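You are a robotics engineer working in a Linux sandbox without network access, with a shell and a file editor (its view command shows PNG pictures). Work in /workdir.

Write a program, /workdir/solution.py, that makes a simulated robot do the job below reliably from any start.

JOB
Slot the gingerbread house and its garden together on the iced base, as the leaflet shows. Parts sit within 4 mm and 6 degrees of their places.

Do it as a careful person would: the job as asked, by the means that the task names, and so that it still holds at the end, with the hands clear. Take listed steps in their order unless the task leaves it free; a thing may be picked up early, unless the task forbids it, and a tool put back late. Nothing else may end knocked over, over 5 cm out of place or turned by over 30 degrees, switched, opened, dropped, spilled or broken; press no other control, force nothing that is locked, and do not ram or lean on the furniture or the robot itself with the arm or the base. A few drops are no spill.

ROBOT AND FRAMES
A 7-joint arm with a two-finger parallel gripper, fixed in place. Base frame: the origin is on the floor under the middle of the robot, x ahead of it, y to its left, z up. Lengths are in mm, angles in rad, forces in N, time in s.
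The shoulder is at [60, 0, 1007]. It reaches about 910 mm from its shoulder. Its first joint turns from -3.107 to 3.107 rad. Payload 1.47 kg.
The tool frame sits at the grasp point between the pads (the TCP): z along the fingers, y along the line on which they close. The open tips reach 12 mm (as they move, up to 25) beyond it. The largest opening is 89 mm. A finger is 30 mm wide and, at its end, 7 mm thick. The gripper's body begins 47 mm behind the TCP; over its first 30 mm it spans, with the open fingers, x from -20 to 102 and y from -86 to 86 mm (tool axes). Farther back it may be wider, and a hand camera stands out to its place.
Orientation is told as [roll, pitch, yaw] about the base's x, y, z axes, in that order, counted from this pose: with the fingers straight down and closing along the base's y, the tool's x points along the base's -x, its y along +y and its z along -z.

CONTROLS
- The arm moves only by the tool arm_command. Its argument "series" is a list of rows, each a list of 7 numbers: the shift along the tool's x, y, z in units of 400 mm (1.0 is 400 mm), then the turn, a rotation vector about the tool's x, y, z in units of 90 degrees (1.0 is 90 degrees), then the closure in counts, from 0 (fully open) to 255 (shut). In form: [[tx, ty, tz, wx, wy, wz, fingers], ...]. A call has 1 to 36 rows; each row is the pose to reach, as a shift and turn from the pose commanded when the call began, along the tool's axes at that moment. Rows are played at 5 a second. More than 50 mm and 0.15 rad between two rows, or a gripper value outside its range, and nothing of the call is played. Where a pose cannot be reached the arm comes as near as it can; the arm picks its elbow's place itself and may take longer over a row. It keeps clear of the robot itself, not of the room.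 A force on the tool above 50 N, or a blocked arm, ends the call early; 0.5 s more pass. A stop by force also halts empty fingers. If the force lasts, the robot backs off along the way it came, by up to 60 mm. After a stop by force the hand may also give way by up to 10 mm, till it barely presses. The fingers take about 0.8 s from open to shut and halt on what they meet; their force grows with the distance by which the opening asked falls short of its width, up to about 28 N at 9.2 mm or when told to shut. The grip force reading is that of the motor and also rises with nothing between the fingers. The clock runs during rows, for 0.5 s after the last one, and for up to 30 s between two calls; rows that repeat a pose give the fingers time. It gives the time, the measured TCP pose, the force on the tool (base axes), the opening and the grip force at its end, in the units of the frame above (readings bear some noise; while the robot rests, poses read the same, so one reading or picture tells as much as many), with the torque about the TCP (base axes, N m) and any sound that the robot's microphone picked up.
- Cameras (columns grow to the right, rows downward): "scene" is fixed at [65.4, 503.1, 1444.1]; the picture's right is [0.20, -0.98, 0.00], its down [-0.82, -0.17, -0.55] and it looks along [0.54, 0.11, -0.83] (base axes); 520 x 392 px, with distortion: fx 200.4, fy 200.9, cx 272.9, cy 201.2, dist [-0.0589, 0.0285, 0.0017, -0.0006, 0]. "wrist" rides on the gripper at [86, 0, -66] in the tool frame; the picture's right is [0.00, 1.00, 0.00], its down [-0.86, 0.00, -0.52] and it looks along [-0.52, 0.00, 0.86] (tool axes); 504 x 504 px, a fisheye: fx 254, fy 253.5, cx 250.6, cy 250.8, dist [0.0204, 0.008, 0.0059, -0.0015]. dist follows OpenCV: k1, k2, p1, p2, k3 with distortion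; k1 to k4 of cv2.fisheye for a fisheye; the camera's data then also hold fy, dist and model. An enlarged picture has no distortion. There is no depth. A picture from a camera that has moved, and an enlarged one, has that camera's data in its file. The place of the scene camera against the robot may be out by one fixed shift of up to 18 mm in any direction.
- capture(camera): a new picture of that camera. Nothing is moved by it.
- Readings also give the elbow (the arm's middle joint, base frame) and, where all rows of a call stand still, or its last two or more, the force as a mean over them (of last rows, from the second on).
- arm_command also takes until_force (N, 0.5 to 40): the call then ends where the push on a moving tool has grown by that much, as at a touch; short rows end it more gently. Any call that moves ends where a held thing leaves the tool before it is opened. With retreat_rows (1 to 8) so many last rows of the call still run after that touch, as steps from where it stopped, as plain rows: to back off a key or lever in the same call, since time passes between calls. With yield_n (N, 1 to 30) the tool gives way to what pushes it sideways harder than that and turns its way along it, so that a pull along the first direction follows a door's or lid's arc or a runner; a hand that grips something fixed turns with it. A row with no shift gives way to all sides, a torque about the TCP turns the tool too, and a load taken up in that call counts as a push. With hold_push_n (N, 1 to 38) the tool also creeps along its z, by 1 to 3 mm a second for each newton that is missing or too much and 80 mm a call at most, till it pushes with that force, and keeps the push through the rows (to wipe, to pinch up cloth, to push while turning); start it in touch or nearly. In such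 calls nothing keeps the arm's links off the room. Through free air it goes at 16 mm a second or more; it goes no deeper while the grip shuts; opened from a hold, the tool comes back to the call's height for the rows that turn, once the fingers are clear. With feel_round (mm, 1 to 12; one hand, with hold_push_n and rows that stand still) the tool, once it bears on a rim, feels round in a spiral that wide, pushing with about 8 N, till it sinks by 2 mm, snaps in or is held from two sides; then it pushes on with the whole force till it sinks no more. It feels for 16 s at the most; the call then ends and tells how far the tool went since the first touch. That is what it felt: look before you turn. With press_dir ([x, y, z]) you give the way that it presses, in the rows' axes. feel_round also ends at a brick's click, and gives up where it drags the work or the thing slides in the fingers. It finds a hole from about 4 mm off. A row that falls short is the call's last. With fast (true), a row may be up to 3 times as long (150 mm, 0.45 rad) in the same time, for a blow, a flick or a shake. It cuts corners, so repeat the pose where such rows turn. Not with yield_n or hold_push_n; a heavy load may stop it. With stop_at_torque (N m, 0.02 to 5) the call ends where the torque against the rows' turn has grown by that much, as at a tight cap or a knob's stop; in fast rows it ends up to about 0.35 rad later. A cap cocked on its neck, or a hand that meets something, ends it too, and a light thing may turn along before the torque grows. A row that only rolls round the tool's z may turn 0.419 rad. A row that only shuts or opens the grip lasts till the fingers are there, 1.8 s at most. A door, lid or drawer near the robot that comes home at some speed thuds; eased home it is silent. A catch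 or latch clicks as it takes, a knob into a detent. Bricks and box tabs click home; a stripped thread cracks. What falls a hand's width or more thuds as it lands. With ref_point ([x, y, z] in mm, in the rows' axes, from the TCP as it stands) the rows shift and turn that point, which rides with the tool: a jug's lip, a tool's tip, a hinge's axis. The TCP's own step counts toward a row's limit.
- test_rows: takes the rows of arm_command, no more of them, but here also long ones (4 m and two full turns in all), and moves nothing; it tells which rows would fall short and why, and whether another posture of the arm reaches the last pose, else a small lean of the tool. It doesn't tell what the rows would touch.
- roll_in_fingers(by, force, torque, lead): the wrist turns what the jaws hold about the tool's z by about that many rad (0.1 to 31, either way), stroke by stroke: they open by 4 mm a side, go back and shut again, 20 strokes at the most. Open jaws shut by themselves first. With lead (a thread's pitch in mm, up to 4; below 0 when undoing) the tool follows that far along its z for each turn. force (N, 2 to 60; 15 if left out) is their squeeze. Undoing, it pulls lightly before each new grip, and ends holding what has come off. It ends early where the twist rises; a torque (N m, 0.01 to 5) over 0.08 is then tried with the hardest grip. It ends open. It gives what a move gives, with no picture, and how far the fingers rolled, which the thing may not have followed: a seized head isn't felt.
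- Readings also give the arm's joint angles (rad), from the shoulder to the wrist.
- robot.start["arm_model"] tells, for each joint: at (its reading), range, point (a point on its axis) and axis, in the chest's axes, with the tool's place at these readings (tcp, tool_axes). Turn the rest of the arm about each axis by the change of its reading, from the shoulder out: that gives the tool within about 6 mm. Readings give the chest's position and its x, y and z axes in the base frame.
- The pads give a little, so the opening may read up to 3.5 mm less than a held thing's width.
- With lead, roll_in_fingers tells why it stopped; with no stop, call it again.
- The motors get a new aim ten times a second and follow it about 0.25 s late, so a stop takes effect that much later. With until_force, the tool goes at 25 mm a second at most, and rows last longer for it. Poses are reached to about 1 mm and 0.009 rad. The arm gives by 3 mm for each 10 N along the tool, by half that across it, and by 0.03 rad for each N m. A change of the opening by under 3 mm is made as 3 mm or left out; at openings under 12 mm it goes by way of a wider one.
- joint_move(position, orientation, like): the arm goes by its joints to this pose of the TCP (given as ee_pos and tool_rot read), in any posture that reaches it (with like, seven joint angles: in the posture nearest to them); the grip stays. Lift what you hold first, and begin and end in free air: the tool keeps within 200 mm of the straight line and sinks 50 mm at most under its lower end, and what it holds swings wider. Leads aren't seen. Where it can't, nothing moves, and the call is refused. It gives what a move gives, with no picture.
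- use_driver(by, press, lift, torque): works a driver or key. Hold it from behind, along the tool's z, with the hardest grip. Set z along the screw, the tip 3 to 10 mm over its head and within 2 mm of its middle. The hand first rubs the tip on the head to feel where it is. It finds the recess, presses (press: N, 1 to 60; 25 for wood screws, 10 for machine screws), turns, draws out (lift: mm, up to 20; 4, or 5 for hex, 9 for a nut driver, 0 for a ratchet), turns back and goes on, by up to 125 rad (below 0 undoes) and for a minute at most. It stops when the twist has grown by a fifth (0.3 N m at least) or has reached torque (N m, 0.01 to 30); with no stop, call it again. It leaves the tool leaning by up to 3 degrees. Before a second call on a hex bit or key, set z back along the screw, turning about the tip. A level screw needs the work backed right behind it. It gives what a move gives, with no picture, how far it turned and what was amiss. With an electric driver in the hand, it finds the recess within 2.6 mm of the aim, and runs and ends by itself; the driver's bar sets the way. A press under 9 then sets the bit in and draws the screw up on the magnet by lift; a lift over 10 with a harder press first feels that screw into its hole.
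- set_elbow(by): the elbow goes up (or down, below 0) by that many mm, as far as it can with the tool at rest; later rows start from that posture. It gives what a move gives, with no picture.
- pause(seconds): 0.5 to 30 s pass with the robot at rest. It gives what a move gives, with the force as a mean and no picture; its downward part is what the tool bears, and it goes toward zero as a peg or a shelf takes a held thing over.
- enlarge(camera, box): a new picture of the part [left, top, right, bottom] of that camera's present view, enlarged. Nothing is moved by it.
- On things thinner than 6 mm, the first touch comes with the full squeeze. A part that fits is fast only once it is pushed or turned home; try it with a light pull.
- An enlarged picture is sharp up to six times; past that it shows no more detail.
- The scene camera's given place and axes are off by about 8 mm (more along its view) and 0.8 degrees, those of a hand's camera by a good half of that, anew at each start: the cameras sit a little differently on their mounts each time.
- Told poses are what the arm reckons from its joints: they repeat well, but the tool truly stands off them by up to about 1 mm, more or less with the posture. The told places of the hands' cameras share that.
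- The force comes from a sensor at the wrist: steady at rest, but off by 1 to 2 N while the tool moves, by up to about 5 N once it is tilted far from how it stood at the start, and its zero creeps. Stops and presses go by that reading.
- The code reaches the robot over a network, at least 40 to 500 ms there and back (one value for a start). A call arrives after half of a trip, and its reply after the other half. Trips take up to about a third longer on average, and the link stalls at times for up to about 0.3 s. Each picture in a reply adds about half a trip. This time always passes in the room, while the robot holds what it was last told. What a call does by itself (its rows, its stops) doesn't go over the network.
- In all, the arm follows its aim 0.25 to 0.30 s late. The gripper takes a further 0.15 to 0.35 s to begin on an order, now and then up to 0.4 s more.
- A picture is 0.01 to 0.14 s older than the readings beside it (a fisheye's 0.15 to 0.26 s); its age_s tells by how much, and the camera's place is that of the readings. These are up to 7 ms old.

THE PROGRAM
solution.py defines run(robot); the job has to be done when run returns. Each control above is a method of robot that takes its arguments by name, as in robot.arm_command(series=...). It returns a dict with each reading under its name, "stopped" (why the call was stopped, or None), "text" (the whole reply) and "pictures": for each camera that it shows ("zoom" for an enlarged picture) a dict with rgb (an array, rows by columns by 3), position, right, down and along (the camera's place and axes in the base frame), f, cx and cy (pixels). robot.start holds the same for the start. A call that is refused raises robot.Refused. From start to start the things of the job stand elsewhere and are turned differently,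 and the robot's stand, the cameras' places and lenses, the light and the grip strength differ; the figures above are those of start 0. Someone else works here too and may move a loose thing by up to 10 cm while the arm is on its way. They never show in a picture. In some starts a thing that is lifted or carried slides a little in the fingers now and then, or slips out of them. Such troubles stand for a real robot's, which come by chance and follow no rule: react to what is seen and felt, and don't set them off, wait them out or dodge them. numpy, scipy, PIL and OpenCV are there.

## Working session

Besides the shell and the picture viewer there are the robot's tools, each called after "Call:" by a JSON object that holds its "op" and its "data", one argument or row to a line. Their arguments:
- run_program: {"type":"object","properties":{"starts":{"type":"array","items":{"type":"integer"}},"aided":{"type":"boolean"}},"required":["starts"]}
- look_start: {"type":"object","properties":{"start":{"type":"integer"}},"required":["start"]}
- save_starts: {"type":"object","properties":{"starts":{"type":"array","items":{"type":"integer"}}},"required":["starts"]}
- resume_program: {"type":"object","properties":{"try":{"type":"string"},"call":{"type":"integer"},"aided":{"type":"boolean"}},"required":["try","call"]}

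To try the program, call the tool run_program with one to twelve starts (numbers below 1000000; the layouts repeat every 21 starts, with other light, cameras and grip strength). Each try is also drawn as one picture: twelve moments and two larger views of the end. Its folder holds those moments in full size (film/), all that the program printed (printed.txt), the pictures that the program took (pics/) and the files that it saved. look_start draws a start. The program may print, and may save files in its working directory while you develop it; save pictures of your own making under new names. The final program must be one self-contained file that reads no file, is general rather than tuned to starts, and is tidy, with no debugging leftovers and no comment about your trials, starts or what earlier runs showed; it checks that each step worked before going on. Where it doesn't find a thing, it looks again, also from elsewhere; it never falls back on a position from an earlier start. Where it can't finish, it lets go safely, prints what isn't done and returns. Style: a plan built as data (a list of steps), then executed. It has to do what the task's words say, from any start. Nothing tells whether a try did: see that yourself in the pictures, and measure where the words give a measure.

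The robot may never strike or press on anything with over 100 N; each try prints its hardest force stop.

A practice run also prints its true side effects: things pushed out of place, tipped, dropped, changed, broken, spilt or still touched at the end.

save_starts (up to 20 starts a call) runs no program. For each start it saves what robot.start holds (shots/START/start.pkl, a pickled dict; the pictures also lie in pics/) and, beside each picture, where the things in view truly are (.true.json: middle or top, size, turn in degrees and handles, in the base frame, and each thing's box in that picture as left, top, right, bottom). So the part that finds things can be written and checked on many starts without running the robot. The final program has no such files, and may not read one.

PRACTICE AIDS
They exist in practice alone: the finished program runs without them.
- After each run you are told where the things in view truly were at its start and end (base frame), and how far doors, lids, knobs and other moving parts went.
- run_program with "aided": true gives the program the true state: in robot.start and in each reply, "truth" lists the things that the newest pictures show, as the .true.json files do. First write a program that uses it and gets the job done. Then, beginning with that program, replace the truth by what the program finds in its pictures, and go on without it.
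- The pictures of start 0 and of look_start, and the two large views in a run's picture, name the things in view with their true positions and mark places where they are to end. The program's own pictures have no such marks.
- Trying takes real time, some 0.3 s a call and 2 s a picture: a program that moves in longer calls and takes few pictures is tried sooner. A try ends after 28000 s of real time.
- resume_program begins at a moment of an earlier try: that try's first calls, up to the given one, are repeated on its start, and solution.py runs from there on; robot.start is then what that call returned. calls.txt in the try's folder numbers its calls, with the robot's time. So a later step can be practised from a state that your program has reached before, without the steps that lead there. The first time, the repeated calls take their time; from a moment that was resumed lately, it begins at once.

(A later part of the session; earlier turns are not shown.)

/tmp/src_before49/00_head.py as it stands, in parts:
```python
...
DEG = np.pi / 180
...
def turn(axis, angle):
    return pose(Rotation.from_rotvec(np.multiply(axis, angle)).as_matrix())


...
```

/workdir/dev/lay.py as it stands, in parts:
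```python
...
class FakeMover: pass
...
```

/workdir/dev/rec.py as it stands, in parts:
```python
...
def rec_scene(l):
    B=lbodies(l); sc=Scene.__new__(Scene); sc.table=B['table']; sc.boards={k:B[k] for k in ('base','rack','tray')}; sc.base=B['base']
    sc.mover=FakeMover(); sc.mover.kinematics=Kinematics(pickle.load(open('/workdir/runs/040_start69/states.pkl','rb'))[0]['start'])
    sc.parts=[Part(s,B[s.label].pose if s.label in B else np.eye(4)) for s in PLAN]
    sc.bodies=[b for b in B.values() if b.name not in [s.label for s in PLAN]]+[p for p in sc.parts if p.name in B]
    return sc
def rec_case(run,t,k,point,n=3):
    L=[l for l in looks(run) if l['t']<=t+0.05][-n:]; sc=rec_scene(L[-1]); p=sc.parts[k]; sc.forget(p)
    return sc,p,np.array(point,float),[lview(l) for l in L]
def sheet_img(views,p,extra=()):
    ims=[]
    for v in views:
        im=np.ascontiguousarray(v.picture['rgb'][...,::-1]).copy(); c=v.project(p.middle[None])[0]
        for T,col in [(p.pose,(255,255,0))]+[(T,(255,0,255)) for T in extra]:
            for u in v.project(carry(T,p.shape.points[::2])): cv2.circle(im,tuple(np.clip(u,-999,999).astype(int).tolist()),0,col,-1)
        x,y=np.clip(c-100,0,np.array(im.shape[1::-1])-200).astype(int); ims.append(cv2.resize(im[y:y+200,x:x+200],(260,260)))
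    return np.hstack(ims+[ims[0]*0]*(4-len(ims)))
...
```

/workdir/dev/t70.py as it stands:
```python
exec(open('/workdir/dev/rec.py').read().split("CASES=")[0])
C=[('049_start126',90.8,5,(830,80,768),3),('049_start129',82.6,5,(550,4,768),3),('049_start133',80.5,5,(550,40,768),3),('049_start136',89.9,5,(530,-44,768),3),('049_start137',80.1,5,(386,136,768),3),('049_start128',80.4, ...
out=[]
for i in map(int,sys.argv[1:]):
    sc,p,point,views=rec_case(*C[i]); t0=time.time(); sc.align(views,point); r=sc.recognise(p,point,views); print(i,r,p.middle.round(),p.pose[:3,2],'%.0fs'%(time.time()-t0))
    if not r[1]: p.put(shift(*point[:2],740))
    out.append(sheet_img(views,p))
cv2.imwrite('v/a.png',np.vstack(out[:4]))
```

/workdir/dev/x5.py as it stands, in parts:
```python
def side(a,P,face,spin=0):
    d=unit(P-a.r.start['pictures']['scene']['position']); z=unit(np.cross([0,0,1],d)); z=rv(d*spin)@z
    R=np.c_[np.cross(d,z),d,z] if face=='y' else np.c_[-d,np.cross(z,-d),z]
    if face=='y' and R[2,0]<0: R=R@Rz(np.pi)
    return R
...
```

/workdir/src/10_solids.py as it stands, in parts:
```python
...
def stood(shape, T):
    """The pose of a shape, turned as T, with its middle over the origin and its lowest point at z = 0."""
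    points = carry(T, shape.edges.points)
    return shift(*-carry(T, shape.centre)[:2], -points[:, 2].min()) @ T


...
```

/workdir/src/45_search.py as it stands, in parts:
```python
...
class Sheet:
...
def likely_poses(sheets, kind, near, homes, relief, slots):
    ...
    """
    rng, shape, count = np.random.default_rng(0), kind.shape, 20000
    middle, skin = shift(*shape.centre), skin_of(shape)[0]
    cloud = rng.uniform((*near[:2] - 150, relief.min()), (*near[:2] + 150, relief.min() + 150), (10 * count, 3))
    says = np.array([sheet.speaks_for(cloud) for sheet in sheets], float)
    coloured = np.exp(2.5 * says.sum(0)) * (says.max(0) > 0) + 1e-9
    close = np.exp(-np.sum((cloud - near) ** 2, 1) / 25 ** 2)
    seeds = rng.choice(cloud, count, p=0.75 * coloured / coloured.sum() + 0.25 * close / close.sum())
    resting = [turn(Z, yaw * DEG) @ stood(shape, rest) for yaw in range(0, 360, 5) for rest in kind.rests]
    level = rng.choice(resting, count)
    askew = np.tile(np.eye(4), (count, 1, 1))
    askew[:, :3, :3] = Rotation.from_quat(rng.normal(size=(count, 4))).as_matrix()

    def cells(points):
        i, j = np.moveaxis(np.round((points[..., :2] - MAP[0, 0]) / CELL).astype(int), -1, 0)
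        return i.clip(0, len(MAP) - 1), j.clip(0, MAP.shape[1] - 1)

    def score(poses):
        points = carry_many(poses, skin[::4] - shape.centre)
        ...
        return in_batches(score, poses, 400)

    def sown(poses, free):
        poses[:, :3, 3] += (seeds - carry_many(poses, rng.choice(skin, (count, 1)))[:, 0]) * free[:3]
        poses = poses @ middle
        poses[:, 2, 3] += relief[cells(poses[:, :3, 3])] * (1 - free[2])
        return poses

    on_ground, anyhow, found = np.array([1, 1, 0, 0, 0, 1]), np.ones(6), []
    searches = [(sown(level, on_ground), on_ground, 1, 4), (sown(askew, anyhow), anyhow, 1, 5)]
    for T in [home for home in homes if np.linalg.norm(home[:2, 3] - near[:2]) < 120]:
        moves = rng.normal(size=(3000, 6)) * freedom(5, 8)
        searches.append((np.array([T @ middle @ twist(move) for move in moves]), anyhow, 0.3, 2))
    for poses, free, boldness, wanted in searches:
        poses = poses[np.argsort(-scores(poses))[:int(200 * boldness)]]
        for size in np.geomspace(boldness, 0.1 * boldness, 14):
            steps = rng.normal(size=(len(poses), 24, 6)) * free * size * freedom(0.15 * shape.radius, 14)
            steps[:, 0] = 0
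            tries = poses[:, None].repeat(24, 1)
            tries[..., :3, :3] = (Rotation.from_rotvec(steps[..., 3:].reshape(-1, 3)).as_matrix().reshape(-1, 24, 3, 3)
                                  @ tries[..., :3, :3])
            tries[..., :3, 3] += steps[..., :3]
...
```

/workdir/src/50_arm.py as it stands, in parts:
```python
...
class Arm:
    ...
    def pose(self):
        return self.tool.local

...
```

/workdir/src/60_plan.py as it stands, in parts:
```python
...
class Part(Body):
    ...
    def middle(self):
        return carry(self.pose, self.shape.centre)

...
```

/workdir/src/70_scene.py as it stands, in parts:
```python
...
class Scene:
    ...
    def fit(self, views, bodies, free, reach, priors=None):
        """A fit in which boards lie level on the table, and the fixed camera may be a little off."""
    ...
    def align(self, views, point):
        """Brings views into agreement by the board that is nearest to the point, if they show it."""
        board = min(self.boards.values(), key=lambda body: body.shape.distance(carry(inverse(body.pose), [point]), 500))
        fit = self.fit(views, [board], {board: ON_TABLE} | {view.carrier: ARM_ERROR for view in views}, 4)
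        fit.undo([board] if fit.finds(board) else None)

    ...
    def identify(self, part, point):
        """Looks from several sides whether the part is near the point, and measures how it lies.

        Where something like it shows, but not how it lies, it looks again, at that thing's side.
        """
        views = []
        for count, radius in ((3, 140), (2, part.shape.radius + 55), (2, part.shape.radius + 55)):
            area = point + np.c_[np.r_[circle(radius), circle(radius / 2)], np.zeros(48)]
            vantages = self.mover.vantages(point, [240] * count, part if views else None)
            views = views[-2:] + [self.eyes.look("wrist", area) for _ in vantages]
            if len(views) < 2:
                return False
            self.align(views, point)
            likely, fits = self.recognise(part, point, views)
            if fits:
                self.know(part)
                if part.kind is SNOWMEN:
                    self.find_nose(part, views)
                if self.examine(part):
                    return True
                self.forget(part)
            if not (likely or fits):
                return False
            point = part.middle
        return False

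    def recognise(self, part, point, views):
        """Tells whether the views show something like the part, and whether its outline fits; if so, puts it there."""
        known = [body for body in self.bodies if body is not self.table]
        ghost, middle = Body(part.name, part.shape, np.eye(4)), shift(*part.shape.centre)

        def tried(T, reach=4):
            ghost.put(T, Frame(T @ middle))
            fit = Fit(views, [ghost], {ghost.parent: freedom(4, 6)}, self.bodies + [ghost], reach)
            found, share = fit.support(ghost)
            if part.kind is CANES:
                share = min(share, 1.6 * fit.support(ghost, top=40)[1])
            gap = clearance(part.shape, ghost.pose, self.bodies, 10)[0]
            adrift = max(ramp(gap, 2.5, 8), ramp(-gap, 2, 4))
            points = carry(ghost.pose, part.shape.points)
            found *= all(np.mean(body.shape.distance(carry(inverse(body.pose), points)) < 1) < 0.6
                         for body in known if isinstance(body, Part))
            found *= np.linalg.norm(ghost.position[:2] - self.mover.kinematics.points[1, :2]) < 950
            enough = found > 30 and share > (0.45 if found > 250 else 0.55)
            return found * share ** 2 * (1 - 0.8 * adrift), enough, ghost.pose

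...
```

View /workdir/v/a.png

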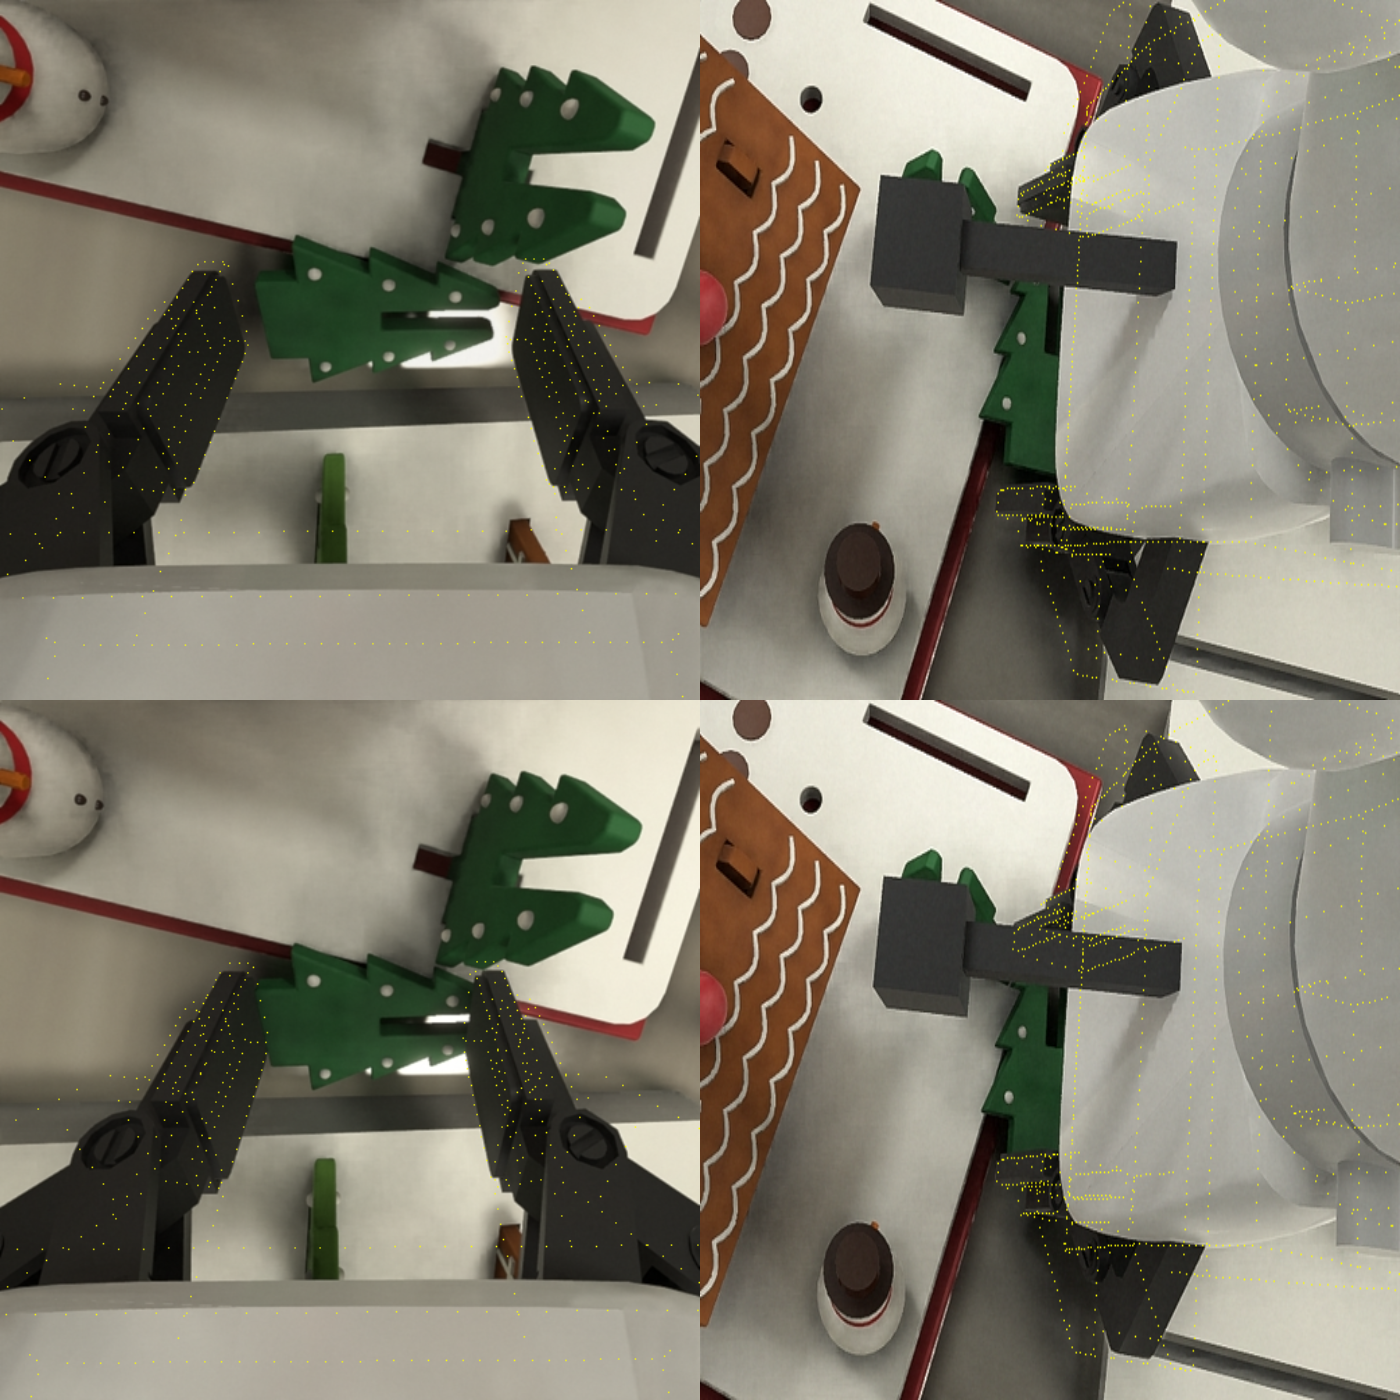

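```bash
cd /workdir; python3 - <<'E'
s=open('dev/rec.py').read()
s=s.replace("    sc.mover=FakeMover();","    sc.eyes=type('E',(),{'cameras':{'scene':None}}); sc.mover=FakeMover();",1)
open('dev/rec.py','w').write(s)
E
python3 dev/t70.py 0 1 2 3
```

```text
0 (np.True_, np.False_) [961.  33. 763.] [ 0.42 -0.59  0.69] 10s
1 (np.True_, np.False_) [554.  16. 749.] [ 0.99  0.05 -0.14] 10s
2 (np.True_, np.False_) [556.  60. 774.] [-0.75 -0.64 -0.14] 10s
3 (np.True_, np.False_) [517. -45. 750.] [0.96 0.25 0.16] 10s
```

View /workdir/v/a.png

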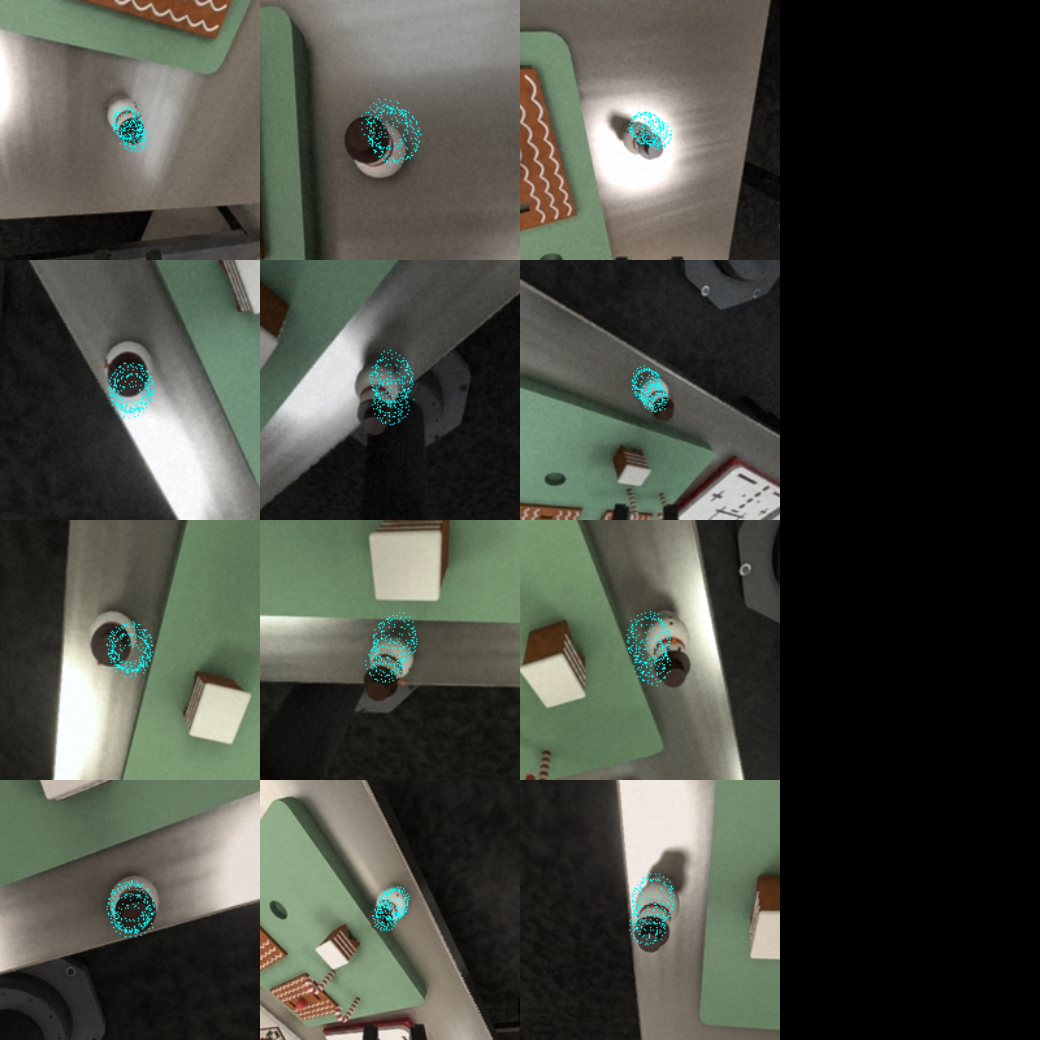

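```bash
cd /workdir; python3 - <<'E'
import sys
sys.path.insert(0,'/workdir/dev'); from ed import sub
sub('45_search.py','''    resting = [turn(Z, yaw * DEG) @ stood(shape, rest) for yaw in range(0, 360, 5) for rest in kind.rests]
    level = rng.choice(resting, count)
''','')
sub('45_search.py','''    on_ground, anyhow, found = np.array([1, 1, 0, 0, 0, 1]), np.ones(6), []
    searches = [(sown(level, on_ground), on_ground, 1, 4), (sown(askew, anyhow), anyhow, 1, 5)]
''','''    on_ground, anyhow, found = np.array([1, 1, 0, 0, 0, 1]), np.ones(6), []
    searches = [(sown(askew, anyhow), anyhow, 1, 5)]
    for rests in filter(None, (kind.rests[:1], kind.rests[1:])):
        resting = [turn(Z, yaw * DEG) @ stood(shape, rest) for yaw in range(0, 360, 5) for rest in rests]
        searches.append((sown(rng.choice(resting, count), on_ground), on_ground, 1, 3))
''')
E
python3 dev/t70.py 0 1 2 3 4 5 6 7
```

```text
0 (np.False_, np.True_) [818.  81. 769.] [-0.    0.02  1.  ] 12s
1 (np.True_, np.True_) [545.  15. 769.] [-0.01 -0.    1.  ] 12s
2 (np.True_, np.True_) [539.  35. 769.] [-0.01  0.01  1.  ] 11s
3 (np.True_, np.True_) [534. -44. 769.] [ 0.01 -0.01  1.  ] 11s
4 (np.False_, np.True_) [388. 143. 770.] [-0.  0.  1.] 12s
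5 (np.True_, np.True_) [773.  77. 753.] [ 0.77 -0.61 -0.15] 11s
6 (np.False_, np.True_) [ 579. -404.  769.] [ 0.03 -0.01  1.  ] 12s
7 (np.True_, np.True_) [731.  62. 769.] [ 0. -0.  1.] 11s
```

```bash
cd /workdir; python3 dev/rec.py 0 1 2 3 4 5 6 7 8 9 10; cat > dev/t71.py <<'E'
exec(open('/workdir/dev/rec.py').read().split("CASES=")[0])
C=[('049_start134',786.4,10,(371,551,766),3),('049_start134',804.9,10,(366,533,777),4),('049_start134',829.1,10,(401,493,778),4),('049_start134',874,10,(397,491,780),4)]
out=[]
for c in C:
    sc,p,point,views=rec_case(*c); t0=time.time(); sc.align(views,point); r=sc.recognise(p,point,views); print(r,p.middle.round(),p.pose[2,:3],'%.0fs'%(time.time()-t0))
    out.append(sheet_img(views,p))
cv2.imwrite('v/a.png',np.vstack(out[:4]))
E
python3 dev/t71.py
```

```text
0 (np.True_, np.True_) [538. 360. 750.] [-0.86  0.09  0.51] 22s
1 (np.True_, np.True_) [538. 350. 757.] [ 0.87 -0.09 -0.49] 21s
2 (np.True_, np.True_) [538. 351. 757.] [ 0.87 -0.08 -0.49] 16s
3 (np.True_, np.True_) [538. 351. 758.] [ 0.87 -0.08 -0.49] 18s
4 (np.True_, np.True_) [ 399. -102.  781.] [0.08 0.09 0.99] 19s
5 (np.True_, np.True_) [402. -99. 782.] [-0.04 -0.04  1.  ] 24s
6 (np.True_, np.True_) [403. -90. 792.] [-0.   -0.55  0.84] 17s
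7 (np.True_, np.True_) [502. 311. 766.] [-0.02  0.    1.  ] 11s
(np.True_, np.False_) [400. 484. 786.] [ 0.71 -0.14  0.68] 14s
(np.True_, np.False_) [396. 490. 781.] [-0.93 -0.21 -0.29] 17s
(np.True_, np.False_) [398. 491. 780.] [-0.97  0.04 -0.23] 16s
(np.False_, np.False_) [ 0.  0. 33.] [0. 0. 1.] 17sTraceback (most recent call last):
  File "/workdir/dev/rec.py", line 25, in <module>
    sc,p,point,views=rec_case(*CASES[i]); t0=time.time(); r=sc.recognise(p,point,views); print(i,r,p.middle.round(),p.pose[:3,2],'%.0fs'%(time.time()-t0)); out.append(sheet_img(views,p))
                     ~~~~~~~~^^^^^^^^^^^
  File "/workdir/dev/rec.py", line 10, in rec_case
    return sc,p,np.array(point,float),[lview(l) for l in L]
                                       ~~~~~^^^
  File "<string>", line 49, in lview
KeyError: 'file'
```

View /workdir/v/a.png

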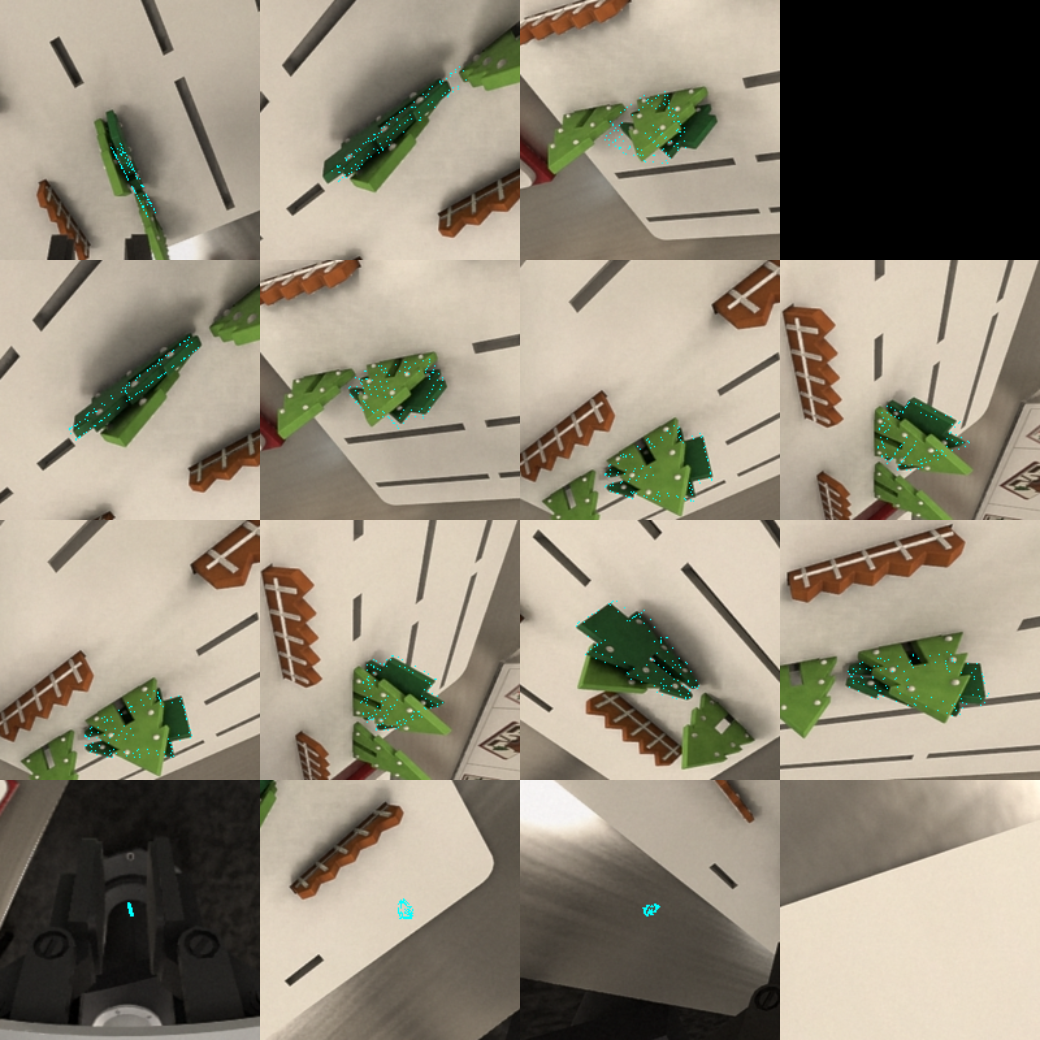

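```bash
cd /workdir; awk '$1>=760' runs/049_start134/dev.log | grep -vE "route|  Frame" | cut -c1-140 | awk '!/fit[0-9]+ .*right_dark/ || $NF ~ /\/0\.[4-9]/' | head -70
```

```text
 761.1   closed 4.8 F 25.9 joints [ 0.86  0.88  0.45  1.33 -0.41  1.01 -0.74]
 763.5   SOUND ['heard: thud']
 767.1   STOP stopped in row 9: the held thing left the tool; the commanded pose is  [0.7, -0.1, 0.8] w 2.0
 767.1 TROUBLE the arm didn't get through
 786.4   fit088 0.4s rack 1842/0.81
 786.4         rack [-0.95 -0.11  0.   -0.   -0.02  0.21] 
 786.4   fit094 0.2s right_dark_tree_half 153/0.41
 786.4   fit095 0.2s right_dark_tree_half 136/0.41
 786.4   fit097 0.2s right_dark_tree_half 199/0.53
 786.4   fit098 0.2s 
 786.4   fit099 0.1s 
 786.4   fit101 0.1s right_dark_tree_half 188/0.51
 786.4   fit102 0.1s right_dark_tree_half 188/0.51
 786.4   fit110 0.2s right_dark_tree_half 186/0.51
 786.4   fit113 0.2s right_dark_tree_half 189/0.51
 786.4   fit114 0.2s 
 786.4   fit115 0.2s 
 786.4   RECOGNISE (np.True_, np.False_) [371. 551. 766.] [366.2 532.7 776.9] [ 0.72 -0.15 -0.68] 
 804.9   fit117 0.5s rack 2426/0.87
 804.9         rack [-1.13 -0.29  0.    0.   -0.03  0.18] 
 804.9   fit118 0.1s 
 804.9   fit119 0.1s 
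 804.9   fit120 0.1s 
 804.9   fit122 0.2s right_dark_tree_half 207/0.51
 804.9   fit123 0.2s right_dark_tree_half 217/0.54
 804.9   fit127 0.2s 
 804.9   fit128 0.2s 
 804.9   fit130 0.2s right_dark_tree_half 206/0.51
 804.9   fit131 0.2s right_dark_tree_half 206/0.51
 804.9   fit134 0.1s 
 804.9   fit135 0.1s 
 804.9   fit136 0.1s 
 804.9   fit138 0.2s right_dark_tree_half 205/0.50
 804.9   fit139 0.2s right_dark_tree_half 208/0.50
 804.9   fit143 0.2s 
 804.9   fit144 0.2s 
 804.9   RECOGNISE (np.True_, np.False_) [366. 533. 777.] [400.5 492.8 778.3] [-0.92 -0.17 -0.35] 
 824.5   elbow [ 0.49  0.85  0.49  1.07 -0.38  1.3  -0.65] [ 0.62  0.81  0.24  1.08 -0.18  1.27 -0.73] 1.9s
 829.1   fit146 0.6s rack 2418/0.88
 829.1         rack [-1.11 -0.85  0.    0.01 -0.03  0.11] 
 829.1   fit151 0.2s right_dark_tree_half 211/0.47
 829.1   fit152 0.2s right_dark_tree_half 223/0.49
 829.1   fit153 0.2s right_dark_tree_half 224/0.48
 829.1   fit154 0.2s right_dark_tree_half 226/0.50
 829.1   fit156 0.2s right_dark_tree_half 229/0.50
 829.1   fit157 0.2s right_dark_tree_half 227/0.50
 829.1   fit158 0.2s right_dark_tree_half 227/0.50
 829.1   fit165 0.2s right_dark_tree_half 214/0.47
 829.1   fit166 0.2s right_dark_tree_half 202/0.44
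 829.1   fit167 0.2s right_dark_tree_half 227/0.50
 829.1   fit168 0.2s right_dark_tree_half 215/0.47
 829.1   fit170 0.2s right_dark_tree_half 226/0.50
 829.1   RECOGNISE (np.True_, np.False_) [401. 493. 778.] [397.2 490.6 780.2] [-0.97  0.08 -0.21] 
 852.6   jump True [ 1.07 -0.61  0.03  2.33  0.02  0.98 -0.01]
 855.5   jump True [-0.29 -0.6  -0.01  2.33 -0.    0.98  0.  ]
 855.5   oddities [[10.0, 568.0, 766.0], [-138.0, 616.0, 766.0], [158.0, 876.0, 766.0], [834.0, -376.0, 766.0], [230.0, 804.0, 766.0], [-30.
 859.4   SHORT [-1.38 -0.87  2.76 -0.44  0.07 -0.08] [-0.04  0.02  0.6   1.94 -0.18  1.07  0.87]  turn about the tool's z of: [2.094, -3.84]
 864.3   elbow [ 0.53  0.56  0.75  1.52 -0.39  1.22  1.53] [ 0.63  0.51  0.6   1.53 -0.3   1.2   1.48] 1.7s
 873.9   fit171 0.4s rack 2034/0.85
 873.9         rack [-1.04 -0.26  0.   -0.01 -0.02  0.21] 
```

```bash
cd /workdir; python3 - <<'E'
import sys
sys.path.insert(0,'/workdir/dev'); from ed import sub
sub('70_scene.py','''        Where something like it shows, but not how it lies, it looks again, at that thing's side.
        """
        views = []
        for count, radius in ((3, 140), (2, part.shape.radius + 55), (2, part.shape.radius + 55)):''','''        Where something like it shows, but not how it lies, it looks again, at that thing's side. Those
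        views tell more, so less of the outline has to fit.
        """
        views, close = [], part.shape.radius + 55
        for count, radius, least in ((3, 140, 0.55), (2, close, 0.5), (2, close, 0.44)):''')
sub('70_scene.py','self.recognise(part, point, views)','self.recognise(part, point, views, least)')
sub('70_scene.py','''    def recognise(self, part, point, views):
        """Tells whether the views show something like the part, and whether its outline fits; if so, puts it there."""''','''    def recognise(self, part, point, views, least):
        """Tells whether the views show something like the part, and whether so much of its outline fits.

        If either is so, it puts the part there.
        """''')
sub('70_scene.py','share > (0.45 if found > 250 else 0.55)','share > (0.44 if found > 250 else least)')
E
sed -i 's/sc.recognise(p,point,views)/sc.recognise(p,point,views,0.5)/' dev/rec.py dev/t70.py dev/t71.py
python3 dev/t71.py; ./build.sh dev/hooks.py
```

```text
(np.True_, np.True_) [398. 491. 779.] [-0.97 -0.02 -0.25] 14s
(np.True_, np.True_) [397. 491. 780.] [ 0.97  0.04 -0.25] 15s
(np.True_, np.True_) [397. 491. 779.] [-0.96 -0.06 -0.26] 14s
(np.False_, np.False_) [ 0.  0. 33.] [0. 0. 1.] 18s
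```

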